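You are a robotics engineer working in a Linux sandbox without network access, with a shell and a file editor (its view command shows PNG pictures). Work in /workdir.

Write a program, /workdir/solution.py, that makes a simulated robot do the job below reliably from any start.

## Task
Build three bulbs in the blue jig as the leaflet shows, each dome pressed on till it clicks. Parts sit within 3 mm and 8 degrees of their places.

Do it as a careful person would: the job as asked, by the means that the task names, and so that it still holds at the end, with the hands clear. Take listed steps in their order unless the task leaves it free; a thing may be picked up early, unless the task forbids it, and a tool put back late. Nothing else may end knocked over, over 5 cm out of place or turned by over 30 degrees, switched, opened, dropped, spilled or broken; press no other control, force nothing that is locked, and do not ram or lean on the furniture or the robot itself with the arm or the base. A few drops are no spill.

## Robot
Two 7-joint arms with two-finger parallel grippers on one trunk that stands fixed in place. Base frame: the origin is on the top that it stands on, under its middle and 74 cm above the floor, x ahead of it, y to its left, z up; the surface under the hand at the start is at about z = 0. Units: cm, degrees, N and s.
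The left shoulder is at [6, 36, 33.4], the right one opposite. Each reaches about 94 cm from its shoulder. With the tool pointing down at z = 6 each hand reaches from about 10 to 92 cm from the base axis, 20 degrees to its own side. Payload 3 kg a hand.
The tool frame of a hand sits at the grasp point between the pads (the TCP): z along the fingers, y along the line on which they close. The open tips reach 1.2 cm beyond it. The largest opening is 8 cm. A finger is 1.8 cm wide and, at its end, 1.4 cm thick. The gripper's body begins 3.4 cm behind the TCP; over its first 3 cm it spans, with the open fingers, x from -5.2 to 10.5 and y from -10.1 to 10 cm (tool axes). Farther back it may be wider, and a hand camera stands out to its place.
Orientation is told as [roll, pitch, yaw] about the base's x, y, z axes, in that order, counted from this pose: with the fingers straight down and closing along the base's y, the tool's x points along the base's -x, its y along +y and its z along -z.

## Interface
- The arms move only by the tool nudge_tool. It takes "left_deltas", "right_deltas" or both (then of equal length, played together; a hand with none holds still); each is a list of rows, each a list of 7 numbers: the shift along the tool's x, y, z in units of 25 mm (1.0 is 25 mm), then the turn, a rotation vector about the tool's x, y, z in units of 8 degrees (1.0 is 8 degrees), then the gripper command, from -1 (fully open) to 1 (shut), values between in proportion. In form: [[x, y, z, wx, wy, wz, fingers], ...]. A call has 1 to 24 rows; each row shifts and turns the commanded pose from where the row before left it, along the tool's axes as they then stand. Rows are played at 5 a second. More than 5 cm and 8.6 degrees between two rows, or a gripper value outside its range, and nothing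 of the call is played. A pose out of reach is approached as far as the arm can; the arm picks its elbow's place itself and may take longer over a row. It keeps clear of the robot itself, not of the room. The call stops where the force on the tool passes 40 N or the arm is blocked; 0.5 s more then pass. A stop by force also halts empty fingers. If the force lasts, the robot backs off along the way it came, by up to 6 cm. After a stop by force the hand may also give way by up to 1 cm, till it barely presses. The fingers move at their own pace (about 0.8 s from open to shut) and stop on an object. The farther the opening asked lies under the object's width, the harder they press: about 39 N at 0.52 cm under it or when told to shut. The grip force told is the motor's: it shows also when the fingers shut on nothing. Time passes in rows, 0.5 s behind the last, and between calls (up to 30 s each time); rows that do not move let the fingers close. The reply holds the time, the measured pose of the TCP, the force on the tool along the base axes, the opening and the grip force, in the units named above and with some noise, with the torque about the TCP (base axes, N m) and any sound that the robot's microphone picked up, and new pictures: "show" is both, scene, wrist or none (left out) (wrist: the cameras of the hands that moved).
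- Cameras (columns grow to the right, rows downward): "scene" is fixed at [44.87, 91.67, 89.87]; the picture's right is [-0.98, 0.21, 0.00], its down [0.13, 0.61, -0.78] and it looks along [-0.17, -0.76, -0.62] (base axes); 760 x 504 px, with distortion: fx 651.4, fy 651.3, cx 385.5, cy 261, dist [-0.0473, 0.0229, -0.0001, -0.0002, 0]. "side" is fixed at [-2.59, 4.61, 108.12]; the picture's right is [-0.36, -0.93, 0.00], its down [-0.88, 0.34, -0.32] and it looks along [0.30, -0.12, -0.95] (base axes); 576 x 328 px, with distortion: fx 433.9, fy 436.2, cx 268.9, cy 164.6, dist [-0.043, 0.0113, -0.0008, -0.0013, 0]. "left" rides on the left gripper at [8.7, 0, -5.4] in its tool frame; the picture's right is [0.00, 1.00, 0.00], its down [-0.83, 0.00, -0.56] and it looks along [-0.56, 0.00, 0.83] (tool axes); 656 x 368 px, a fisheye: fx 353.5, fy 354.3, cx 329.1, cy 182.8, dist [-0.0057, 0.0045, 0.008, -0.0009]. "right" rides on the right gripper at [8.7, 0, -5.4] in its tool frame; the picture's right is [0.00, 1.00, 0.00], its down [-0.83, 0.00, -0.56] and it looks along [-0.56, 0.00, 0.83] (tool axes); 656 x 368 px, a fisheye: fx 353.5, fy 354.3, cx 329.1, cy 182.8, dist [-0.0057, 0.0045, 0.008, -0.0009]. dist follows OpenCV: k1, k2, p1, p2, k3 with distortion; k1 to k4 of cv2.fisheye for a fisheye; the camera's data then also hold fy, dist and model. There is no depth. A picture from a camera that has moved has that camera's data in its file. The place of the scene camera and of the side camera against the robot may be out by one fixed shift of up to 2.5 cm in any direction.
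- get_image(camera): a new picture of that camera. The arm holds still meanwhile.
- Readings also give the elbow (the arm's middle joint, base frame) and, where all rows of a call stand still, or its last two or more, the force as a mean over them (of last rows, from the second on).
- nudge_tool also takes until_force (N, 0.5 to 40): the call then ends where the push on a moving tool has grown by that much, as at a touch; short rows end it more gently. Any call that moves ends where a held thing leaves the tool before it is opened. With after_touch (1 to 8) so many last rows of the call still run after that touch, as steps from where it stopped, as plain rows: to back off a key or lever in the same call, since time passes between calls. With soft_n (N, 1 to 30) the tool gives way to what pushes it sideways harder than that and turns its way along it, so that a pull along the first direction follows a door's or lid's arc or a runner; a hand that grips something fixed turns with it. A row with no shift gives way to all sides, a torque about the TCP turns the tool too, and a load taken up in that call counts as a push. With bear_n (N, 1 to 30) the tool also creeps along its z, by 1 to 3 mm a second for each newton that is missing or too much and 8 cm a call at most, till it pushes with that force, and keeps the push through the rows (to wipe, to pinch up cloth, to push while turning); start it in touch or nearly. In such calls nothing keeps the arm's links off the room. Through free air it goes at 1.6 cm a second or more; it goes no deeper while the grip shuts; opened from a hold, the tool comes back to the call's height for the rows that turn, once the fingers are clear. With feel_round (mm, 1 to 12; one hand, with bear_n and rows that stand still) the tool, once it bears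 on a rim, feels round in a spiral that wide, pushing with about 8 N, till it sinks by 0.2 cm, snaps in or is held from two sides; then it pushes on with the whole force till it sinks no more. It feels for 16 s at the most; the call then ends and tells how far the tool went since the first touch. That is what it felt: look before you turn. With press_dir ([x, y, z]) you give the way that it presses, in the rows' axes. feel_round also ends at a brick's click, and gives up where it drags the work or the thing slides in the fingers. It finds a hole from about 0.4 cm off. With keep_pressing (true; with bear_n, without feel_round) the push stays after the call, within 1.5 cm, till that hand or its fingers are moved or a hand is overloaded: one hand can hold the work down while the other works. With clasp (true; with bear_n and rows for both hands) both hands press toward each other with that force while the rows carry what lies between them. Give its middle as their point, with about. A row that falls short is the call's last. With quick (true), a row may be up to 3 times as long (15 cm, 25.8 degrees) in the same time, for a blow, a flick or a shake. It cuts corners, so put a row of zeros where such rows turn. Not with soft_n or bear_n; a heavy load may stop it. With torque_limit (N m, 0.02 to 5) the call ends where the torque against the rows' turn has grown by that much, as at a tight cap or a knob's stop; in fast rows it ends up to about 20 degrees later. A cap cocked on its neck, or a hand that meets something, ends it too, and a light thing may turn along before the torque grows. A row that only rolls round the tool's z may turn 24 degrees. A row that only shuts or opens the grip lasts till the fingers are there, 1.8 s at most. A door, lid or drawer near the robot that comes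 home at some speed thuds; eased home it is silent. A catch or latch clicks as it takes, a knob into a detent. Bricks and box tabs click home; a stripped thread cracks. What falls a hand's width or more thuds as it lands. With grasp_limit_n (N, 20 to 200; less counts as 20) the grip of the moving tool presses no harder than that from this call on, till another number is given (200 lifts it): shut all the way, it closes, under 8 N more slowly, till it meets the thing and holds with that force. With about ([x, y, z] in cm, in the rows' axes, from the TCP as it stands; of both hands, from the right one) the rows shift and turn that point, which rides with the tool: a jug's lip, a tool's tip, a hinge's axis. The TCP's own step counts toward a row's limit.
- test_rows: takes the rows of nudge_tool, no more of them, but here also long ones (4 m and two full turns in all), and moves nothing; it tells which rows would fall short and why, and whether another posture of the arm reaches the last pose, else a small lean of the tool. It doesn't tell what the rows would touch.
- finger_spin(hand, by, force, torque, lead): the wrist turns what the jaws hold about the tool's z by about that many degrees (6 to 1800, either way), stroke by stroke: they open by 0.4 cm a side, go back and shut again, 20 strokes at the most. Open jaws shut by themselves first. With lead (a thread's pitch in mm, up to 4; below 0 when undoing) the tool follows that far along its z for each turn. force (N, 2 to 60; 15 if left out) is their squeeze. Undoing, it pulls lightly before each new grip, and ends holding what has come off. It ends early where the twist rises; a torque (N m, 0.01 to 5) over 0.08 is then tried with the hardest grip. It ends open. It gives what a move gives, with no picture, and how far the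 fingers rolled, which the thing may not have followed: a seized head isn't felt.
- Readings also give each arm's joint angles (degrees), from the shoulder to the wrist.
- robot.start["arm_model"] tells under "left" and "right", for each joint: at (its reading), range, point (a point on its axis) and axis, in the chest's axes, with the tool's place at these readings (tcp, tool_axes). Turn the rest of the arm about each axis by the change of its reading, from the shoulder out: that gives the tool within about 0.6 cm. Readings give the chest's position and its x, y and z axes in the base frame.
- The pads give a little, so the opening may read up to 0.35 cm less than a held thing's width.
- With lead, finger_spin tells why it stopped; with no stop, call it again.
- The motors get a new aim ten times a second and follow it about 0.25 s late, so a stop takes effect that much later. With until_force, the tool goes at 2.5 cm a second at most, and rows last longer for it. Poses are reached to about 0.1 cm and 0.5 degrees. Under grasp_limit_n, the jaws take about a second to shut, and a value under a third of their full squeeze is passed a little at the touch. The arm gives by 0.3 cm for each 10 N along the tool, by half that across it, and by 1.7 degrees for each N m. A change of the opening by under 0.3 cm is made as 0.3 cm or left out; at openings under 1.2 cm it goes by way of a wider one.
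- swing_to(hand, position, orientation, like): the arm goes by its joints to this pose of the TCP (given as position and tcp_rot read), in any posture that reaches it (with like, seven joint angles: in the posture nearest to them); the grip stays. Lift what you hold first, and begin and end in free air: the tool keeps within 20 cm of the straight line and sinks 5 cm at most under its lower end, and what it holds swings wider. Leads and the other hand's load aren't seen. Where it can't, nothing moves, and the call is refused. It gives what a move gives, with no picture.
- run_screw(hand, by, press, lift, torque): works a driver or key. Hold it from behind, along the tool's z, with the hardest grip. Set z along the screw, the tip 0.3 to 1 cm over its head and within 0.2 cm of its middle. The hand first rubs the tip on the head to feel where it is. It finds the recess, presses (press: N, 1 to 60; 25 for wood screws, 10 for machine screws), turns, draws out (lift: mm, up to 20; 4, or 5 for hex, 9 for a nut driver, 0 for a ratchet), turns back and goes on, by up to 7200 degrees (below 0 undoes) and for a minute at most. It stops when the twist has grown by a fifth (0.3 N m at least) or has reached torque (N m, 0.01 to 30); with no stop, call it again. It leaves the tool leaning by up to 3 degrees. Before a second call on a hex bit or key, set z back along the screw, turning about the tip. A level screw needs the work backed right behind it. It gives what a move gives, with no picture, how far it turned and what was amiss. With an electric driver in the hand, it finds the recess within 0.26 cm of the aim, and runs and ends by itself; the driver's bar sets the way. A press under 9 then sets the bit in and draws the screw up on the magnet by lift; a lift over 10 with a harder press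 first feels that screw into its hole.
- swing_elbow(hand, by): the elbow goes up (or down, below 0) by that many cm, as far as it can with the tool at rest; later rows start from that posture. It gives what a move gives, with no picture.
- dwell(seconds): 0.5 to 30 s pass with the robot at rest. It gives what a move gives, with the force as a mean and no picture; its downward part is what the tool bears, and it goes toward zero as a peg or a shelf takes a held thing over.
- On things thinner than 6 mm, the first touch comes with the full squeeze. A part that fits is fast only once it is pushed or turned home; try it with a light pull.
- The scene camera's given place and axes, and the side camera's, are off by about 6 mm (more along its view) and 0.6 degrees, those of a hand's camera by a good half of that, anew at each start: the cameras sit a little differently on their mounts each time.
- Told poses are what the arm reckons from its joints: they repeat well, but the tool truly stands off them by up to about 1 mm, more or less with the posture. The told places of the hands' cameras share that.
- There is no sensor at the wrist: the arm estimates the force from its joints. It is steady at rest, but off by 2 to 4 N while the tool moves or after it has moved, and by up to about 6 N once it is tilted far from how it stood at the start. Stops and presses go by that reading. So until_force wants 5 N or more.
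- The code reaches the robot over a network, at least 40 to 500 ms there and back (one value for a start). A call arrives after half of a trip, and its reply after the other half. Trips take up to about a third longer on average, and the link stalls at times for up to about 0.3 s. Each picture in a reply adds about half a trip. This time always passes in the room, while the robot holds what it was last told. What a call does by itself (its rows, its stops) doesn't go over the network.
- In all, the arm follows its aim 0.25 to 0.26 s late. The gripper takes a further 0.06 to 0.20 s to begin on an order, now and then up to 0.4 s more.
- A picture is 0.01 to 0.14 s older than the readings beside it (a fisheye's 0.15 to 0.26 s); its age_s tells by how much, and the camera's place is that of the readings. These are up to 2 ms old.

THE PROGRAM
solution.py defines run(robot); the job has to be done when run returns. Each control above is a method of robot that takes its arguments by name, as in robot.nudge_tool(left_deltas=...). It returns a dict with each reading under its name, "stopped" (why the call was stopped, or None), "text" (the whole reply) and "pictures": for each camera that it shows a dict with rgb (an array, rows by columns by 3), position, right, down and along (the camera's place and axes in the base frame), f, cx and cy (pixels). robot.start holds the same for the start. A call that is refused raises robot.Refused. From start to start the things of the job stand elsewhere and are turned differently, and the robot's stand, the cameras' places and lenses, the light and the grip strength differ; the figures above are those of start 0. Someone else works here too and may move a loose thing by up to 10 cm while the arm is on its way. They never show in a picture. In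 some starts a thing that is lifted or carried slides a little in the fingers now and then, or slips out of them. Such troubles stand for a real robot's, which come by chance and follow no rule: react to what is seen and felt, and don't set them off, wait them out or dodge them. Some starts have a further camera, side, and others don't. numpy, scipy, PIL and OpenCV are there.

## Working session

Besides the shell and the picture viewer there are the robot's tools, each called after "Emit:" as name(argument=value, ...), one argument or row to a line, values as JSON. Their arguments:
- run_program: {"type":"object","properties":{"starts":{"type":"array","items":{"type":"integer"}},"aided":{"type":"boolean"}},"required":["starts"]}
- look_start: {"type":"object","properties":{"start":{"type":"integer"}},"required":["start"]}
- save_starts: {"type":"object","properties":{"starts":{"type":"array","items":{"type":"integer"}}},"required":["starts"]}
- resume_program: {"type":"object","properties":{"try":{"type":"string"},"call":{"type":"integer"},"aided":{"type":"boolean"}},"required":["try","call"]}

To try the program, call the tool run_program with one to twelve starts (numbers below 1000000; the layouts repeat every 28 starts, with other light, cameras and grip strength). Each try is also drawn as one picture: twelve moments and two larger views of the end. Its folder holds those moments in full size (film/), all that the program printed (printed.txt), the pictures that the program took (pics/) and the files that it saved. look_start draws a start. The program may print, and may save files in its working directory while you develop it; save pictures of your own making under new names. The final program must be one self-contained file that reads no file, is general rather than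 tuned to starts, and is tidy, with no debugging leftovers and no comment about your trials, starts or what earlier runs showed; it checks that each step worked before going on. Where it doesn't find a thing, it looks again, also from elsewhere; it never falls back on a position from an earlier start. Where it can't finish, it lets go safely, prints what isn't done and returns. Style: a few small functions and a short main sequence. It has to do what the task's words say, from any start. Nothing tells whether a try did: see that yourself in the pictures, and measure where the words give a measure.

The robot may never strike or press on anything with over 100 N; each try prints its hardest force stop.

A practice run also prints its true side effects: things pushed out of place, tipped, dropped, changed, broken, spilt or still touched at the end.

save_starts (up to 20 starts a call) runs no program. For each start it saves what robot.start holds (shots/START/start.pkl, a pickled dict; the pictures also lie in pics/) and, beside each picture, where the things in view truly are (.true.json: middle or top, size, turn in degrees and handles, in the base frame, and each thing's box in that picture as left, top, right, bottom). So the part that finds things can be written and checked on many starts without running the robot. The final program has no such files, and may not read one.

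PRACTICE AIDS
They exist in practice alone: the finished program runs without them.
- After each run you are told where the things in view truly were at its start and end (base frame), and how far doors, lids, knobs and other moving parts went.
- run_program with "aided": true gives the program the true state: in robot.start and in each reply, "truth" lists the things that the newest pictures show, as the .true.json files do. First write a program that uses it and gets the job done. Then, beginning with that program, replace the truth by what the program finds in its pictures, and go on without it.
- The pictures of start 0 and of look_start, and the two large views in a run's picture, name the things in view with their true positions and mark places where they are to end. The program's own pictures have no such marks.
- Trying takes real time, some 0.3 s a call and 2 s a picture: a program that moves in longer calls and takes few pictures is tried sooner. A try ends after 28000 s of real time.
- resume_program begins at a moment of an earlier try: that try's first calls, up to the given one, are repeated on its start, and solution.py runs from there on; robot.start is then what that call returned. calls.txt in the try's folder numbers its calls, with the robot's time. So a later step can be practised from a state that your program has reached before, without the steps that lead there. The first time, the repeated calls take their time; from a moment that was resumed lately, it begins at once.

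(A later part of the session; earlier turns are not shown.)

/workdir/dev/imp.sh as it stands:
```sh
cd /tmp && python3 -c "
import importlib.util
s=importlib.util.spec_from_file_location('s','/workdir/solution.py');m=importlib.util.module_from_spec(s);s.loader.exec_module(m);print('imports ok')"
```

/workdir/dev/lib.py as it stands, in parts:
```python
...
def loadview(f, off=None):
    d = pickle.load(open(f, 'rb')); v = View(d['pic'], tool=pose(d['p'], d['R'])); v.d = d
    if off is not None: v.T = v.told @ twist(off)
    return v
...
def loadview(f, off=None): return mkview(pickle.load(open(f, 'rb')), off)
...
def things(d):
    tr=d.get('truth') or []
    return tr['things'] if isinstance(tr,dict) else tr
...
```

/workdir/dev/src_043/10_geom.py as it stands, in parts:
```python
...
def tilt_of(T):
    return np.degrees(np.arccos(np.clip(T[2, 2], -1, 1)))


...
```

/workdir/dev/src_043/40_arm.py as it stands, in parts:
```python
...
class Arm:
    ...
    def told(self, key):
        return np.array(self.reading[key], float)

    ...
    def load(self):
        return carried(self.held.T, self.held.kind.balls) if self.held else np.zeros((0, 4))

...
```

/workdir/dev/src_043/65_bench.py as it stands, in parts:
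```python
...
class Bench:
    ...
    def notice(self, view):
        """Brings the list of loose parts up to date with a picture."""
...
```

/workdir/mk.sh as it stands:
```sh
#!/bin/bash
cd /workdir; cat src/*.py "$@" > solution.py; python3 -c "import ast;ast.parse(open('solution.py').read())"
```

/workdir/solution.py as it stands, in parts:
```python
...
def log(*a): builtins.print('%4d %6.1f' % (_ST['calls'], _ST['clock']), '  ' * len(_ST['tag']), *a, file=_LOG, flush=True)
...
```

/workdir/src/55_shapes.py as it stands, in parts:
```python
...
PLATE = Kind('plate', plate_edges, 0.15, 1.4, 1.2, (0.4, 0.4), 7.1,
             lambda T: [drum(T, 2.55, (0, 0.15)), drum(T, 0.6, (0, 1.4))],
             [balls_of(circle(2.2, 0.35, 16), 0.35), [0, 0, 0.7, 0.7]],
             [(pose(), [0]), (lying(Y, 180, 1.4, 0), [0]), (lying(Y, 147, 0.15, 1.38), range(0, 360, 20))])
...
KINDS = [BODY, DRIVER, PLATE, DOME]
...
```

```bash
cd /workdir && cat > dev/t_fp.py <<'EOF'
exec(open('/workdir/dev/lib.py').read())
KN={k.name:k for k in KINDS}
runs=sorted(glob.glob('/workdir/runs/04[123]_start*'))[int(sys.argv[1])::2]; t0=time.time(); n=0
for r in runs:
    d=pickle.load(open(r+'/bench.pkl','rb'))
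    for f in sorted(glob.glob(r+'/v*.pkl')):
        if time.time()-t0>540: break
        v=loadview(f); tag=v.d['tag'].split('/')[-1]
        if tag not in ('','search','inspect') or v.d['held']: continue
        if tag=='inspect' and n%3: n+=1; continue
        v.T=v.told@v.d['mount']; b=Bench()
        for k in 'jig tray fixed screens'.split(): setattr(b,k,d[k])
        b.notice(v); n+=1
        for p in b.parts:
            if p.kind is PLATE and p.on_head:
                t=min(things(v.d),key=lambda t:np.linalg.norm(t['centre']-p.middle))
                print(f[-22:],tag,p.middle,'tilt%.0f m%.2f d%.0f'%(tilt_of(p.T),p.match,p.distance),t['name'],t['centre'],t['tilt'],flush=True)
print('views',n,r)
EOF
python3 dev/t_fp.py 0 > dev/tp_a.txt 2>&1 & python3 dev/t_fp.py 1 > dev/tp_b.txt 2>&1; wait; cat dev/tp_a.txt dev/tp_b.txt | grep -v 043_start379 | head -30; grep -c 043_start379 dev/tp_?.txt
```

```text
views 443 /workdir/runs/043_start428
views 393 /workdir/runs/043_start456
dev/tp_a.txt:18
dev/tp_b.txt:0
```

```bash
cd /workdir && cat src/20_cam.py src/30_kin.py; ./mk.sh; python3 - <<'EOF'
import ast,collections,re
s=open('/workdir/solution.py').read(); t=ast.parse(s)
names=collections.Counter()
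for n in ast.walk(t):
    if isinstance(n,ast.Name): names[n.id]+=isinstance(n.ctx,ast.Load)
    if isinstance(n,ast.Attribute): names[n.attr]+=isinstance(n.ctx,ast.Load)
defs=[n.name for n in ast.walk(t) if isinstance(n,(ast.FunctionDef,ast.ClassDef))]
defs+=[n.id for n in ast.walk(t) if isinstance(n,ast.Name) and isinstance(n.ctx,ast.Store)]
defs+=[n.attr for n in ast.walk(t) if isinstance(n,ast.Attribute) and isinstance(n.ctx,ast.Store)]
print('unused',sorted({d for d in defs if not names[d]}))
for f in ast.walk(t):
    if isinstance(f,ast.FunctionDef):
        used={n.id for n in ast.walk(f) if isinstance(n,ast.Name) and isinstance(n.ctx,ast.Load)}
        un=[a.arg for a in f.args.args if a.arg not in used and a.arg!='self']+[n.id for n in ast.walk(f) if isinstance(n,ast.Name) and isinstance(n.ctx,ast.Store) and n.id not in used and n.id!='_']
        if un: print(f.name,un)
L=sorted(((f.end_lineno-f.lineno+1,f.name) for f in ast.walk(t) if isinstance(f,ast.FunctionDef)),reverse=True)
print(len(L),L[:10], len(s.split('\n')))
EOF
```

```text
# ---------------------------------------------------------------- cameras

class View:
    """A picture with its camera. T is the camera's pose: x right, y down, z along."""

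    def __init__(self, picture):
        rgb = np.asarray(picture['rgb'], np.float32) + 1
        some = rgb[::4, ::4].reshape(-1, 3)
        colourful = np.ptp(some, axis=1) / some.mean(1)
        greys = some[colourful < max(0.35, np.percentile(colourful, 20))]
        cast = np.median(greys / greys.mean(1, keepdims=True), 0)
        self.rgb = rgb / cast * (80 / np.percentile(greys.mean(1), 45))     # the top comes out a grey of about 80
        self.grey = self.rgb.mean(2)
        smooth = cv2.GaussianBlur(self.rgb, (0, 0), 0.8)
        r, g, b = np.moveaxis(smooth / (smooth.sum(2, keepdims=True) + 40), 2, 0)
        self.blue, self.green = b - 0.7 * r - 0.3 * g, g - np.maximum(r, b)
        self.yellow, self.red = np.minimum(r, g) - b, r - np.maximum(g, b)
        self.hidden = np.zeros(self.grey.shape, np.uint8)
        self.f = np.array([picture['f'], picture.get('fy', picture['f'])], float)
        self.c = np.array([picture['cx'], picture['cy']], float)
        self.k = np.array(picture.get('dist', np.zeros(5)), float)
        self.fisheye = picture.get('model') == 'fisheye'
        axes = np.array([picture['right'], picture['down'], picture['along']], float).T
        self.told = pose(picture['position'], Rotation.from_matrix(axes).as_matrix())
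        self.T = self.told

    @property
    def eye(self):
        return self.T[:3, 3]

    def bend(self, theta):
        """Distance from the picture's centre, in focal lengths, of a ray at this angle."""
        k = self.k
        if self.fisheye:
            t = theta ** 2
            return theta * (1 + t * (k[0] + t * (k[1] + t * (k[2] + t * k[3]))))
        r = np.tan(np.minimum(theta, 1.1))
        return r * (1 + r ** 2 * (k[0] + r ** 2 * k[1]))

    def project(self, points):
        p = (np.asarray(points) - self.T[:3, 3]) @ self.T[:3, :3]
        r = np.maximum(np.hypot(p[..., 0], p[..., 1]), 1e-9)
        theta = np.minimum(np.arctan2(r, p[..., 2]), 1.6)
        return p[..., :2] * (self.bend(theta) / r)[..., None] * self.f + self.c

    def rays(self, pixels):
        d = (np.asarray(pixels, float) - self.c) / self.f
        r = np.maximum(np.linalg.norm(d, axis=-1), 1e-9)
        angles = np.linspace(0, 1.4 if self.fisheye else 1.1, 600)
        theta = np.interp(r, self.bend(angles), angles)
        local = np.concatenate([d * (np.sin(theta) / r)[..., None], np.cos(theta)[..., None]], -1)
        return local @ self.T[:3, :3].T

    def on_level(self, pixels, z):
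        """Where the rays through these pixels meet the level plane at height z."""
        d = self.rays(pixels)
        return self.T[:3, 3] + d * ((z - self.T[2, 3]) / np.minimum(d[..., 2], -1e-3))[..., None]

    def hide(self, points):
        """Marks the part of the picture that a thing with these corners covers."""
        pixels = np.clip(self.project(points), -500, 1500).round().astype(np.int32)
        cv2.fillConvexPoly(self.hidden, cv2.convexHull(pixels), 1)

    def hide_balls(self, balls):
        offsets = balls[:, :3] - self.eye
        for ball, offset in zip(balls, offsets):
            if offset @ self.T[:3, 2] > ball[3]:
                across = unit(np.cross(offset, self.T[:3, 0]))
                self.hide(ball[:3] + circle(ball[3], 0, 12) @ [across, np.cross(unit(offset), across), Z])

    def scale(self, point):
        """Pixels for each cm at the point."""
        return self.f[0] / np.linalg.norm(point - self.eye)

    def patch(self, image, point, size, fineness):
        """A square of the picture round the point, size cm wide, and what takes points to its pixels."""
        zoom, middle, n = fineness / self.scale(point), self.project(point), int(size * fineness)
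        if zoom < 0.8:
            image = cv2.GaussianBlur(image, (0, 0), 0.4 / zoom)
        pixels = middle + (grid(range(n), range(n))[:, ::-1].reshape(n, n, 2) - n // 2) / zoom
        return sample(image, pixels), pixels, lambda points: (self.project(points) - middle) * zoom + n // 2

    def shows(self, pixels):
        x, y = np.moveaxis(np.round(pixels).astype(int), -1, 0)
        rows, columns = self.hidden.shape
        inside = (x > 1) & (x < columns - 2) & (y > 1) & (y < rows - 2)
        return inside & (self.hidden[y * inside, x * inside] == 0)


def sample(image, pixels):
    """The picture's values at (sub)pixels of any shape."""
    flat = np.asarray(pixels, np.float32).reshape(-1, 2)
    rows = np.resize(flat, (-(-len(flat) // 1024), 1024, 2))
    out = cv2.remap(image, rows, None, cv2.INTER_LINEAR, borderMode=cv2.BORDER_REPLICATE)
    return out.reshape((-1,) + image.shape[2:])[:len(flat)].reshape(pixels.shape[:-1] + image.shape[2:])


# ---------------------------------------------------------------- arm kinematics

class Chain:
    """An arm's kinematics, from robot.start['arm_model']. Joint angles are as read."""

    def __init__(self, model, chest):
        points, axes = np.array(model['point']) + chest, unit(np.array(model['axis']))
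        tcp = np.array(model['tcp']) + chest
        for j in range(6, -1, -1):      # stretch the arm straight up, where all readings are 0
            R = turn(axes[j], -model['at'][j])
            points[j + 1:] = (points[j + 1:] - points[j]) @ R.T + points[j]
            axes[j + 1:] = axes[j + 1:] @ R.T
            tcp = R @ (tcp - points[j]) + points[j]
        self.points, self.axes, self.tcp = points, np.round(axes), tcp
        self.shoulder = points[0]
        self.signs = self.axes.sum(1)
        self.low, self.high = np.array(model['range']).T

    def frames(self, q):
        """For postures q (n, 7): how each link has moved from the stretched arm (n, 7, 4, 4)."""
        q = np.atleast_2d(q)
        out = np.zeros((len(q), 7, 4, 4))
        T = np.eye(4)
        for j in range(7):
            step = np.tile(np.eye(4), (len(q), 1, 1))
            step[:, :3, :3] = turn(self.axes[j], q[:, j])
            step[:, :3, 3] = self.points[j] - step[:, :3, :3] @ self.points[j]
            T = out[:, j] = T @ step
        return out

    def tool(self, q):
        return self.frames(q)[:, 6] @ pose(self.tcp)

    def balls(self, q):
        """The balls round the links (n, m, 4)."""
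        F = self.frames(q)[:, LINK_BALLS[:, 0].astype(int)]
        centres = np.einsum('nmij,mj->nmi', F[..., :3, :3], LINK_BALLS[:, 1:4] + self.shoulder) + F[..., :3, 3]
        return np.concatenate([centres, np.broadcast_to(LINK_BALLS[:, 4:], centres.shape[:2] + (1,))], -1)

    def slack(self, q):
        """How far each posture keeps from the nearest end of a joint's range."""
        return np.minimum(q - self.low, self.high - q).min(-1)

    def limited(self, q, slack=2.0):
        return np.clip(q, self.low + slack, self.high - slack)

    def postures(self, T, step=4.0):
        """The postures that reach T, in closed form for each of many angles of the last joint."""
        upper, fore = self.points[3] - self.points[0], self.points[4] - self.points[3]
        q7 = np.tile(np.arange(self.low[6], self.high[6], step), 2)
        R6 = T[:3, :3] @ turn(Z, -q7 * self.signs[6])
        reach = T[:3, 3] - R6 @ (self.tcp - self.points[4]) - self.shoulder
        with np.errstate(invalid='ignore', divide='ignore'):
            bend = np.arccos(((reach ** 2).sum(1) - upper @ upper - fore @ fore)
                             / (2 * np.linalg.norm(upper) * np.linalg.norm(fore)))
            q4 = np.degrees(bend + np.arctan2(upper[0], upper[2]) - np.arctan2(fore[0], fore[2]))
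            in4 = turn(Y, -np.nan_to_num(q4)) @ upper + fore
            in6 = np.einsum('nji,nj->ni', R6, reach)
            spread = np.arccos(in4[:, 2] / np.hypot(in6[:, 0], in6[:, 2]))
        q6 = np.degrees(np.repeat([1, -1], len(q7) // 2) * spread - np.arctan2(in6[:, 0], in6[:, 2]))
        ok = np.isfinite(q4 + q6)
        if not ok.any():
            return np.zeros((0, 7))
        q4, q6, q7, in4, in6, R6 = (a[ok] for a in (q4, q6, q7, in4, in6, R6))
        q5 = yaw_of(in4.T) - yaw_of(np.einsum('nij,nj->in', turn(Y, q6), in6))
        R3 = R6 @ turn(Y, -q6) @ turn(Z, -q5) @ turn(Y, -q4)
        q1, q3 = yaw_of(R3[:, :, 2].T), yaw_of([-R3[:, 2, 0], R3[:, 2, 1]])
        q2 = np.degrees(np.arccos(np.clip(R3[:, 2, 2], -1, 1)))
        q = np.vstack([np.stack([q1, q2, q3, q4, q5, q6, q7 * self.signs[6]], 1),
                       np.stack([q1 + 180, -q2, q3 + 180, q4, q5, q6, q7 * self.signs[6]], 1)]) * self.signs
        middle = (self.low + self.high) / 2
        q = wrap(q - middle) + middle
        return q[self.slack(q) > 0]

    def follow(self, q, T, lever=25.0, slack=1.0):
        """The postures near q (n, 7) that come nearest to T, and whether each of them gets there."""
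        q = np.array(q, float, ndmin=2)
        for _ in range(15):
            F = self.frames(q)
            tcp = F[:, 6, :3, :3] @ self.tcp + F[:, 6, :3, 3]
            spin = Rotation.from_matrix(T[..., :3, :3] @ F[:, 6, :3, :3].transpose(0, 2, 1)).as_rotvec()
            error = np.hstack([T[..., :3, 3] - tcp, lever * spin])
            size = np.linalg.norm(error, axis=1)
            if size.max() < 0.02:
                break
            axes = np.einsum('njab,jb->nja', F[..., :3, :3], self.axes)
            points = np.einsum('njab,jb->nja', F[..., :3, :3], self.points) + F[..., :3, 3]
            J = np.concatenate([np.cross(axes, tcp[:, None] - points), lever * axes], 2)
            error *= np.minimum(1, 5 / np.maximum(size, 1e-9))[:, None]
            pull = np.linalg.solve(J.transpose(0, 2, 1) @ J + 0.5 * np.eye(6), error[..., None])
            q = self.limited(q + np.degrees(J @ pull)[..., 0], slack)
        return q, size < 0.1


unused ['_', '__init__', 'run']
from_above ['R']
dislike ['R']
dislike ['R']
dislike ['tilt']
234 [(32, 'find_fixtures'), (28, 'notice'), (28, 'fit_edges'), (27, 'postures'), (27, 'match_driver'), (27, 'find_drivers'), (25, 'inspect'), (25, 'guess_white_parts'), (24, 'best_plan'), (22, 'plan_shifting')] 2343
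```

```bash
cd /workdir && ./mk.sh && bash dev/imp.sh && awk 'length>120' solution.py | wc -l; grep -c "log(\|pickle\|open(" solution.py; cp -r src dev/src_047; md5sum solution.py
```

```text
imports ok
0
1
389febd39a0bcb2a27eee21d178bc90c  solution.py
```

```bash
cd /workdir && grep -n "log(\|pickle\|open(" solution.py
```

```text
1107:        profile = sample(np.log(view.grey), view.project(apply(T, points))).mean(2)
```

Emit:
run_program(
  starts=[460,461,462,463,464,465,466,467,468,469,470,471],
)

```text
start 460: the program ran to its end; ended at 902 s after 549 calls; force stops 0; side effects: none; picture: runs/047_start460/film.png
truly, at the start (base frame, cm): bulb body middle [37.7, 6.5, 3.4], turned 11.0 degrees; bulb driver middle [8.7, 7.8, 1.5], turned -138.0 degrees; diode plate middle [29.5, -34.8, 0.7], turned 118.0 degrees; bulb body middle [50.0, 16.3, 3.4], turned 78.0 degrees; bulb driver middle [28.7, 10.9, 2.1], turned 135.0 degrees; diode plate middle [11.4, -47.6, 0.7], turned -59.0 degrees; bulb body middle [18.7, -10.8, 3.4], turned 22.0 degrees; bulb driver middle [23.3, -15.9, 0.8], turned 2.0 degrees; diode plate middle [19.2, -25.5, 0.7], turned 77.0 degrees; opal dome middle [30.8, -60.4, 2.1], turned -134.0 degrees; opal dome middle [36.7, -23.6, 2.1], turned 139.0 degrees; opal dome middle [27.7, -50.1, 2.1], turned -180.0 degrees; leaflet middle [54.7, -17.5, 13.3], turned -97.0 degrees
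truly, at the end (base frame, cm): bulb body middle [29.2, -4.2, 4.6], turned 89.0 degrees; bulb driver middle [29.2, -13.0, 5.5], turned -91.0 degrees; diode plate middle [29.2, -4.2, 7.8], turned 116.0 degrees; bulb body middle [29.2, -21.8, 4.6], turned 90.0 degrees; bulb driver middle [29.2, -4.2, 5.5], turned -91.0 degrees; diode plate middle [29.2, -21.8, 7.8], turned 0.0 degrees; bulb body middle [29.2, -13.0, 4.6], turned 89.0 degrees; diode plate middle [29.2, -13.1, 7.8], turned -12.0 degrees; opal dome middle [29.2, -21.8, 9.4], turned -9.0 degrees; opal dome middle [29.2, -13.0, 9.4], turned 109.0 degrees; opal dome middle [29.2, -4.2, 9.4], turned -53.0 degrees

start 461: the program ran to its end; ended at 938 s after 548 calls; force stops 0; side effects: none; picture: runs/047_start461/film.png
truly, at the start (base frame, cm): bulb body middle [16.7, -25.8, 3.4], turned 142.0 degrees; bulb driver middle [45.1, -12.5, 1.5], turned 96.0 degrees; diode plate middle [42.1, -39.6, 0.7], turned 73.0 degrees; bulb body middle [23.0, -4.7, 4.0], turned -153.0 degrees; bulb driver middle [39.9, -8.9, 1.5], turned 46.0 degrees; diode plate middle [26.1, -72.4, 0.7], turned -161.0 degrees; bulb body middle [40.1, -16.9, 2.0], turned 61.0 degrees; bulb driver middle [42.4, -13.1, 1.5], turned 83.0 degrees; diode plate middle [36.7, -77.0, 0.7], turned -18.0 degrees; opal dome middle [39.6, -27.9, 2.1], turned -106.0 degrees; opal dome middle [19.9, -42.7, 2.1], turned 40.0 degrees; opal dome middle [34.8, -60.2, 2.1], turned 147.0 degrees; leaflet middle [59.3, -31.5, 13.3], turned -93.0 degrees
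truly, at the end (base frame, cm): bulb body middle [29.2, -29.2, 4.6], turned 90.0 degrees; bulb driver middle [29.2, -46.8, 5.5], turned -90.0 degrees; diode plate middle [29.2, -29.2, 7.8], turned 132.0 degrees; bulb body middle [29.2, -38.0, 4.6], turned 90.0 degrees; diode plate middle [29.2, -38.1, 7.8], turned -103.0 degrees; bulb body middle [29.2, -46.8, 4.6], turned 90.0 degrees; bulb driver middle [29.2, -29.2, 5.5], turned -90.0 degrees; diode plate middle [29.2, -46.8, 7.8], turned 5.0 degrees; opal dome middle [29.2, -29.2, 9.4], turned -107.0 degrees; opal dome middle [29.2, -38.0, 9.4], turned -51.0 degrees; opal dome middle [29.2, -46.8, 9.4], turned 148.0 degrees

start 462: the program ran to its end; ended at 694 s after 428 calls; force stops 0; side effects: none; picture: runs/047_start462/film.png
truly, at the start (base frame, cm): bulb body middle [13.7, 10.5, 3.4], turned -155.0 degrees; bulb driver middle [35.2, 44.0, 1.5], turned -71.0 degrees; diode plate middle [11.7, 2.0, 0.7], turned -97.0 degrees; bulb body middle [26.7, 34.7, 4.0], turned 171.0 degrees; bulb driver middle [40.1, -8.0, 1.5], turned 145.0 degrees; diode plate middle [34.9, -20.9, 0.7], turned -27.0 degrees; bulb body middle [37.5, 17.6, 3.4], turned 179.0 degrees; bulb driver middle [39.9, -0.9, 1.5], turned -178.0 degrees; diode plate middle [16.0, -19.3, 0.7], turned 93.0 degrees; opal dome middle [7.4, -19.9, 2.1], turned -169.0 degrees; opal dome middle [9.9, -9.0, 2.1], turned -91.0 degrees; opal dome middle [33.4, -7.8, 2.1], turned 144.0 degrees; leaflet middle [54.2, 3.7, 13.3], turned -91.0 degrees; scrap tray middle [27.2, 61.0, 1.5], turned -90.0 degrees
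truly, at the end (base frame, cm): bulb body middle [24.2, 10.8, 4.6], turned -89.0 degrees; bulb driver middle [24.2, -6.8, 5.5], turned -90.0 degrees; diode plate middle [24.2, 10.7, 7.8], turned 122.0 degrees; bulb body middle [24.2, 2.0, 4.6], turned -91.0 degrees; bulb driver middle [24.2, 2.0, 5.5], turned -92.0 degrees; diode plate middle [24.2, 2.1, 7.8], turned -28.0 degrees; bulb body middle [24.2, -6.8, 4.6], turned 90.0 degrees; bulb driver middle [24.2, 10.8, 5.5], turned -88.0 degrees; diode plate middle [24.2, -6.8, 7.8], turned 93.0 degrees; opal dome middle [24.2, 10.8, 9.4], turned -169.0 degrees; opal dome middle [24.2, 2.0, 9.4], turned -122.0 degrees; opal dome middle [24.2, -6.8, 9.4], turned 114.0 degrees

start 463: the program ran to its end; ended at 861 s after 509 calls; force stops 0; side effects: none; picture: runs/047_start463/film.png
truly, at the start (base frame, cm): bulb body middle [4.8, -22.1, 3.4], turned 52.0 degrees; bulb driver middle [30.3, -15.9, 2.1], turned 157.0 degrees; diode plate middle [22.2, -64.9, 0.7], turned 102.0 degrees; bulb body middle [40.7, -30.0, 3.4], turned -29.0 degrees; bulb driver middle [20.9, -30.8, 1.5], turned 111.0 degrees; diode plate middle [20.0, -81.8, 0.7], turned -143.0 degrees; bulb body middle [23.1, 3.6, 3.4], turned -117.0 degrees; bulb driver middle [31.6, -7.1, 2.1], turned 131.0 degrees; diode plate middle [47.6, -71.3, 0.7], turned -100.0 degrees; opal dome middle [31.0, -63.2, 2.1], turned 109.0 degrees; opal dome middle [4.2, -56.8, 2.1], turned 95.0 degrees; opal dome middle [47.8, -54.9, 2.1], turned -60.0 degrees; leaflet middle [58.9, -24.8, 13.3], turned -92.0 degrees
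truly, at the end (base frame, cm): bulb body middle [29.2, -46.8, 4.6], turned 91.0 degrees; diode plate middle [29.3, -29.2, 7.8], turned 162.0 degrees; bulb body middle [29.2, -29.2, 4.6], turned -89.0 degrees; bulb driver middle [29.2, -38.0, 5.5], turned -89.0 degrees; diode plate middle [29.2, -46.8, 7.8], turned -54.0 degrees; bulb body middle [29.2, -38.0, 4.6], turned 91.0 degrees; bulb driver middle [29.2, -46.8, 5.5], turned -90.0 degrees; diode plate middle [29.2, -38.0, 7.8], turned -70.0 degrees; opal dome middle [29.2, -46.8, 9.4], turned 143.0 degrees; opal dome middle [29.2, -38.0, 9.4], turned -173.0 degrees; opal dome middle [29.2, -29.2, 9.4], turned -26.0 degrees

start 464: the program ran to its end; ended at 876 s after 524 calls; force stops 0; side effects: none; picture: runs/047_start464/film.png
truly, at the start (base frame, cm): bulb body middle [41.3, -26.1, 3.4], turned 100.0 degrees; bulb driver middle [53.1, -10.6, 1.5], turned -151.0 degrees; diode plate middle [24.5, -61.8, 0.7], turned 41.0 degrees; bulb body middle [3.7, -17.2, 3.4], turned -53.0 degrees; bulb driver middle [32.6, -16.2, 2.1], turned 172.0 degrees; diode plate middle [42.0, -44.6, 0.7], turned -86.0 degrees; bulb body middle [33.7, -36.8, 3.4], turned -28.0 degrees; bulb driver middle [17.4, -31.5, 1.5], turned -160.0 degrees; diode plate middle [23.1, -78.2, 0.7], turned 129.0 degrees; opal dome middle [42.8, -67.7, 2.1], turned 92.0 degrees; opal dome middle [20.7, -88.8, 2.1], turned 65.0 degrees; opal dome middle [9.7, -54.3, 2.1], turned -133.0 degrees; leaflet middle [59.3, -41.7, 13.3], turned -85.0 degrees
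truly, at the end (base frame, cm): bulb body middle [29.2, -34.2, 4.6], turned 90.0 degrees; bulb body middle [29.2, -51.8, 4.6], turned -88.0 degrees; diode plate middle [29.3, -34.2, 7.8], turned -55.0 degrees; bulb body middle [29.2, -43.0, 4.6], turned -89.0 degrees; diode plate middle [29.2, -51.8, 7.8], turned 160.0 degrees; opal dome middle [29.2, -34.2, 9.4], turned 153.0 degrees; opal dome middle [29.2, -43.0, 9.4], turned 125.0 degrees; opal dome middle [29.2, -51.8, 9.4], turned -131.0 degrees

start 465: the program ran to its end; ended at 879 s after 488 calls; force stops 0; side effects: none; picture: runs/047_start465/film.png
truly, at the start (base frame, cm): bulb body middle [12.8, -1.1, 3.4], turned -117.0 degrees; bulb driver middle [16.7, 7.4, 1.5], turned 8.0 degrees; diode plate middle [12.6, -17.9, 0.7], turned 159.0 degrees; bulb body middle [34.3, 31.2, 2.0], turned 26.0 degrees; bulb driver middle [10.9, 14.1, 1.5], turned 10.0 degrees; diode plate middle [16.2, -9.8, 0.7], turned 167.0 degrees; bulb body middle [38.8, -2.3, 3.4], turned -133.0 degrees; bulb driver middle [13.4, 10.0, 1.5], turned -10.0 degrees; diode plate middle [19.0, -48.0, 0.7], turned -129.0 degrees; opal dome middle [39.0, -18.4, 2.1], turned -38.0 degrees; opal dome middle [38.8, -40.0, 2.1], turned 93.0 degrees; opal dome middle [52.2, -49.4, 2.1], turned 179.0 degrees; leaflet middle [61.5, -8.7, 13.3], turned -91.0 degrees; scrap tray middle [32.2, 46.0, 1.5], turned -90.0 degrees
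truly, at the end (base frame, cm): bulb body middle [29.2, -4.2, 4.6], turned -91.0 degrees; bulb driver middle [29.2, -4.2, 5.5], turned -91.0 degrees; diode plate middle [29.2, -4.2, 7.8], turned -171.0 degrees; bulb body middle [29.2, -21.8, 4.6], turned 90.0 degrees; bulb driver middle [29.2, -21.8, 5.5], turned -89.0 degrees; diode plate middle [29.2, -13.0, 7.8], turned 167.0 degrees; bulb body middle [29.2, -13.0, 4.6], turned -90.0 degrees; bulb driver middle [29.2, -12.9, 5.5], turned -90.0 degrees; diode plate middle [29.2, -21.8, 7.8], turned -130.0 degrees; opal dome middle [29.2, -13.0, 9.4], turned 52.0 degrees; opal dome middle [29.2, -4.2, 9.4], turned 153.0 degrees; opal dome middle [29.2, -21.8, 9.4], turned -91.0 degrees

start 466: the program ran to its end; ended at 880 s after 517 calls; force stops 0; side effects: none; picture: runs/047_start466/film.png
truly, at the start (base frame, cm): bulb body middle [21.3, -25.4, 4.0], turned 171.0 degrees; bulb driver middle [28.5, -48.0, 1.5], turned 138.0 degrees; diode plate middle [35.4, -65.9, 0.7], turned 107.0 degrees; bulb body middle [36.6, -50.3, 3.4], turned 8.0 degrees; bulb driver middle [22.0, -32.3, 2.1], turned 19.0 degrees; diode plate middle [18.4, -88.4, 0.7], turned 113.0 degrees; bulb body middle [8.0, -61.0, 3.4], turned 117.0 degrees; bulb driver middle [29.8, -53.1, 1.5], turned 153.0 degrees; diode plate middle [33.6, -100.2, 0.7], turned -82.0 degrees; opal dome middle [15.8, -74.9, 2.1], turned 2.0 degrees; opal dome middle [27.1, -107.9, 2.1], turned 83.0 degrees; opal dome middle [5.2, -90.0, 2.1], turned -10.0 degrees; scrap tray middle [27.2, 1.0, 1.5], turned -90.0 degrees; leaflet middle [55.1, 28.0, 13.3], turned -90.0 degrees; frosted lens middle [24.2, 28.0, 11.2],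 turned -90.0 degrees; screw barrel middle [24.2, 28.0, 8.9], turned -90.0 degrees
truly, at the end (base frame, cm): bulb body middle [24.2, -49.2, 4.6], turned -91.0 degrees; bulb driver middle [24.2, -66.8, 5.5], turned -88.0 degrees; diode plate middle [24.2, -66.8, 7.8], turned -162.0 degrees; bulb body middle [24.2, -66.8, 4.6], turned -90.0 degrees; bulb driver middle [24.2, -49.2, 5.5], turned -90.0 degrees; diode plate middle [24.2, -58.0, 7.8], turned 110.0 degrees; bulb body middle [24.2, -58.0, 4.6], turned 90.0 degrees; bulb driver middle [24.2, -58.0, 5.5], turned -90.0 degrees; diode plate middle [24.2, -49.1, 7.8], turned -26.0 degrees; opal dome middle [24.2, -66.8, 9.4], turned 36.0 degrees; opal dome middle [24.2, -49.2, 9.4], turned 82.0 degrees; opal dome middle [24.2, -58.0, 9.4], turned -9.0 degrees

start 467: the program ran to its end; ended at 827 s after 485 calls; force stops 0; side effects: none; picture: runs/047_start467/film.png
truly, at the start (base frame, cm): bulb body middle [3.7, -15.8, 3.4], turned 148.0 degrees; bulb driver middle [33.0, 1.7, 1.5], turned -175.0 degrees; diode plate middle [48.4, -71.1, 0.7], turned 179.0 degrees; bulb body middle [9.8, -2.7, 3.4], turned -65.0 degrees; bulb driver middle [41.4, -15.3, 1.5], turned -84.0 degrees; diode plate middle [22.7, -61.0, 0.7], turned -131.0 degrees; bulb body middle [26.2, -28.3, 3.4], turned 116.0 degrees; bulb driver middle [43.5, -36.9, 1.5], turned -107.0 degrees; diode plate middle [20.5, -78.6, 0.7], turned 115.0 degrees; opal dome middle [41.9, -48.9, 2.1], turned 101.0 degrees; opal dome middle [36.5, -79.1, 2.1], turned 112.0 degrees; opal dome middle [35.8, -63.3, 2.1], turned 49.0 degrees; leaflet middle [58.2, -32.5, 13.3], turned -93.0 degrees
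truly, at the end (base frame, cm): bulb body middle [29.2, -34.2, 4.6], turned 90.0 degrees; bulb driver middle [29.2, -51.8, 5.5], turned -90.0 degrees; diode plate middle [29.2, -42.9, 7.8], turned 179.0 degrees; bulb body middle [29.2, -51.8, 4.6], turned -90.0 degrees; bulb driver middle [29.2, -43.0, 5.5], turned -90.0 degrees; bulb body middle [29.2, -43.0, 4.6], turned 90.0 degrees; bulb driver middle [29.2, -34.2, 5.5], turned -90.0 degrees; diode plate middle [29.2, -51.8, 7.8], turned 114.0 degrees; opal dome middle [29.2, -51.8, 9.4], turned 100.0 degrees; opal dome middle [29.2, -43.0, 9.4], turned 82.0 degrees; opal dome middle [29.2, -34.2, 9.4], turned 49.0 degrees

start 468: the program ran to its end; ended at 954 s after 496 calls; force stops 0; side effects: none; picture: runs/047_start468/film.png
truly, at the start (base frame, cm): bulb body middle [21.9, 19.1, 3.4], turned 178.0 degrees; bulb driver middle [37.8, 7.6, 1.5], turned 46.0 degrees; diode plate middle [30.0, -49.9, 0.7], turned 4.0 degrees; bulb body middle [39.4, -27.6, 3.4], turned -104.0 degrees; bulb driver middle [39.4, -5.6, 1.5], turned 89.0 degrees; diode plate middle [18.1, -28.7, 0.7], turned -106.0 degrees; bulb body middle [15.4, 5.7, 3.4], turned -112.0 degrees; bulb driver middle [24.4, 1.4, 2.1], turned -107.0 degrees; diode plate middle [26.6, -72.3, 0.7], turned -180.0 degrees; opal dome middle [14.6, -16.8, 2.1], turned -165.0 degrees; opal dome middle [44.5, -50.5, 2.1], turned 110.0 degrees; opal dome middle [3.5, -63.3, 2.1], turned 73.0 degrees; leaflet middle [60.4, -10.5, 13.3], turned -85.0 degrees
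truly, at the end (base frame, cm): bulb body middle [29.2, -31.8, 4.6], turned 91.0 degrees; diode plate middle [29.2, -23.0, 7.8], turned 64.0 degrees; bulb body middle [29.2, -23.0, 4.6], turned -90.0 degrees; diode plate middle [29.2, -14.2, 7.8], turned -75.0 degrees; bulb body middle [29.2, -14.2, 4.6], turned -89.0 degrees; diode plate middle [29.2, -31.8, 7.8], turned -89.0 degrees; opal dome middle [29.2, -14.2, 9.4], turned -135.0 degrees; opal dome middle [29.2, -23.0, 9.4], turned 171.0 degrees; opal dome middle [29.2, -31.8, 9.4], turned 131.0 degrees

start 469: the program ran to its end; ended at 712 s after 361 calls; force stops 0; side effects: none; picture: runs/047_start469/film.png
truly, at the start (base frame, cm): bulb body middle [24.9, 28.9, 3.4], turned -130.0 degrees; bulb driver middle [29.7, 46.3, 2.1], turned 179.0 degrees; diode plate middle [38.8, 6.0, 0.7], turned -122.0 degrees; bulb body middle [39.2, 26.3, 3.4], turned 174.0 degrees; bulb driver middle [10.0, 47.3, 1.5], turned -151.0 degrees; diode plate middle [48.5, -3.2, 0.7], turned -53.0 degrees; bulb body middle [18.0, 17.6, 3.4], turned -79.0 degrees; bulb driver middle [9.2, 55.7, 1.5], turned -109.0 degrees; diode plate middle [12.3, -0.2, 0.7], turned 168.0 degrees; opal dome middle [21.1, 4.2, 2.1], turned -166.0 degrees; opal dome middle [31.9, -5.4, 2.1], turned 92.0 degrees; opal dome middle [50.0, -14.5, 2.1], turned 145.0 degrees; leaflet middle [57.0, 25.8, 13.3], turned -88.0 degrees; scrap tray middle [32.2, 76.0, 1.5], turned -90.0 degrees
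truly, at the end (base frame, cm): bulb body middle [29.2, 8.2, 4.6], turned -89.0 degrees; bulb driver middle [29.2, 8.2, 5.5], turned -88.0 degrees; diode plate middle [29.2, 8.2, 7.8], turned -61.0 degrees; bulb body middle [29.2, 25.8, 4.6], turned -88.0 degrees; bulb driver middle [29.2, 25.8, 5.5], turned -88.0 degrees; diode plate middle [29.2, 17.1, 7.8], turned -54.0 degrees; bulb body middle [29.2, 17.0, 4.6], turned -90.0 degrees; bulb driver middle [29.2, 17.0, 5.5], turned -90.0 degrees; diode plate middle [6.6, -3.1, 0.7], turned 167.0 degrees; opal dome middle [21.1, 4.2, 2.1], turned -166.0 degrees; opal dome middle [31.9, -5.4, 2.1], turned 92.0 degrees; opal dome middle [50.0, -14.5, 2.1], turned 145.0 degrees
Not finished, as no plate can be brought into the jig: socket 1 lacks its plate, dome; socket 2 lacks its dome; socket 3 lacks its dome.

start 470: the program ran to its end; ended at 717 s after 438 calls; force stops 0; side effects: none; picture: runs/047_start470/film.png
truly, at the start (base frame, cm): bulb body middle [43.7, 21.2, 3.4], turned -109.0 degrees; bulb driver middle [26.0, 20.7, 2.1], turned 126.0 degrees; diode plate middle [40.0, -18.5, 0.7], turned -35.0 degrees; bulb body middle [23.2, -15.1, 3.4], turned 78.0 degrees; bulb driver middle [22.7, 1.0, 1.5], turned 155.0 degrees; diode plate middle [28.7, -31.9, 0.7], turned -180.0 degrees; bulb body middle [23.6, 13.6, 4.0], turned -172.0 degrees; bulb driver middle [29.5, 13.2, 2.1], turned -40.0 degrees; opal dome middle [43.5, -35.8, 2.1], turned -89.0 degrees; opal dome middle [3.9, -51.1, 2.1], turned 3.0 degrees; opal dome middle [35.9, -49.4, 2.1], turned -145.0 degrees; leaflet middle [61.0, -13.5, 13.3], turned -87.0 degrees
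truly, at the end (base frame, cm): bulb body middle [29.2, -21.8, 4.6], turned -90.0 degrees; bulb driver middle [29.2, -21.8, 5.5], turned -92.0 degrees; diode plate middle [29.1, -13.0, 7.8], turned 54.0 degrees; bulb body middle [29.2, -13.0, 4.6], turned 91.0 degrees; bulb driver middle [29.2, -4.2, 5.5], turned -92.0 degrees; diode plate middle [29.2, -21.8, 7.8], turned -179.0 degrees; bulb body middle [29.2, -4.2, 4.6], turned 88.0 degrees; bulb driver middle [29.2, -13.0, 5.5], turned -89.0 degrees; diode plate middle [29.2, -4.2, 7.8], turned -117.0 degrees; opal dome middle [29.2, -4.2, 9.4], turned -30.0 degrees; opal dome middle [29.2, -21.8, 9.4], turned -27.0 degrees; opal dome middle [29.2, -13.0, 9.4], turned -57.0 degrees

start 471: the program ran to its end; ended at 1025 s after 579 calls; force stops 0; side effects: none; picture: runs/047_start471/film.png
truly, at the start (base frame, cm): bulb body middle [41.9, 32.2, 3.4], turned 151.0 degrees; bulb driver middle [38.0, 46.5, 1.5], turned -89.0 degrees; diode plate middle [16.7, -7.2, 0.7], turned 81.0 degrees; bulb body middle [10.8, 6.4, 3.4], turned 156.0 degrees; bulb driver middle [32.6, 12.4, 0.5], turned -150.0 degrees; diode plate middle [19.2, -38.1, 0.7], turned 48.0 degrees; bulb body middle [35.3, -10.0, 2.0], turned 111.0 degrees; bulb driver middle [22.7, 3.0, 1.5], turned -116.0 degrees; diode plate middle [23.1, -22.7, 0.7], turned 180.0 degrees; opal dome middle [44.3, -10.6, 2.1], turned 152.0 degrees; opal dome middle [41.3, -26.6, 2.1], turned 7.0 degrees; opal dome middle [32.9, -40.9, 2.1], turned 69.0 degrees; leaflet middle [61.5, -9.2, 13.3], turned -92.0 degrees
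truly, at the end (base frame, cm): bulb body middle [29.2, -3.0, 4.6], turned 89.0 degrees; diode plate middle [29.1, -2.9, 7.8], turned 110.0 degrees; bulb body middle [29.2, 5.8, 4.6], turned 89.0 degrees; bulb driver middle [29.2, -3.0, 5.5], turned -91.0 degrees; diode plate middle [29.2, 5.8, 7.8], turned 106.0 degrees; bulb body middle [29.2, -11.8, 4.6], turned 89.0 degrees; diode plate middle [29.2, -11.8, 7.8], turned 178.0 degrees; opal dome middle [29.2, 5.8, 9.4], turned 31.0 degrees; opal dome middle [29.2, -11.8, 9.4], turned -25.0 degrees; opal dome middle [29.2, -3.0, 9.4], turned 126.0 degrees
```

```bash
cd /workdir && md5sum solution.py && ls runs | tail -14 && ls runs/047_start469 && wc -l runs/047_start469/calls.txt && cat runs/047_start469/printed.txt
```

```text
389febd39a0bcb2a27eee21d178bc90c  solution.py
046_start227
046_start233
047_start460
047_start461
047_start462
047_start463
047_start464
047_start465
047_start466
047_start467
047_start468
047_start469
047_start470
047_start471
calls.txt
film
film.png
pics
printed.txt
solution.py
355 runs/047_start469/calls.txt
Not finished, as no plate can be brought into the jig: socket 1 lacks its plate, dome; socket 2 lacks its dome; socket 3 lacks its dome.
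```

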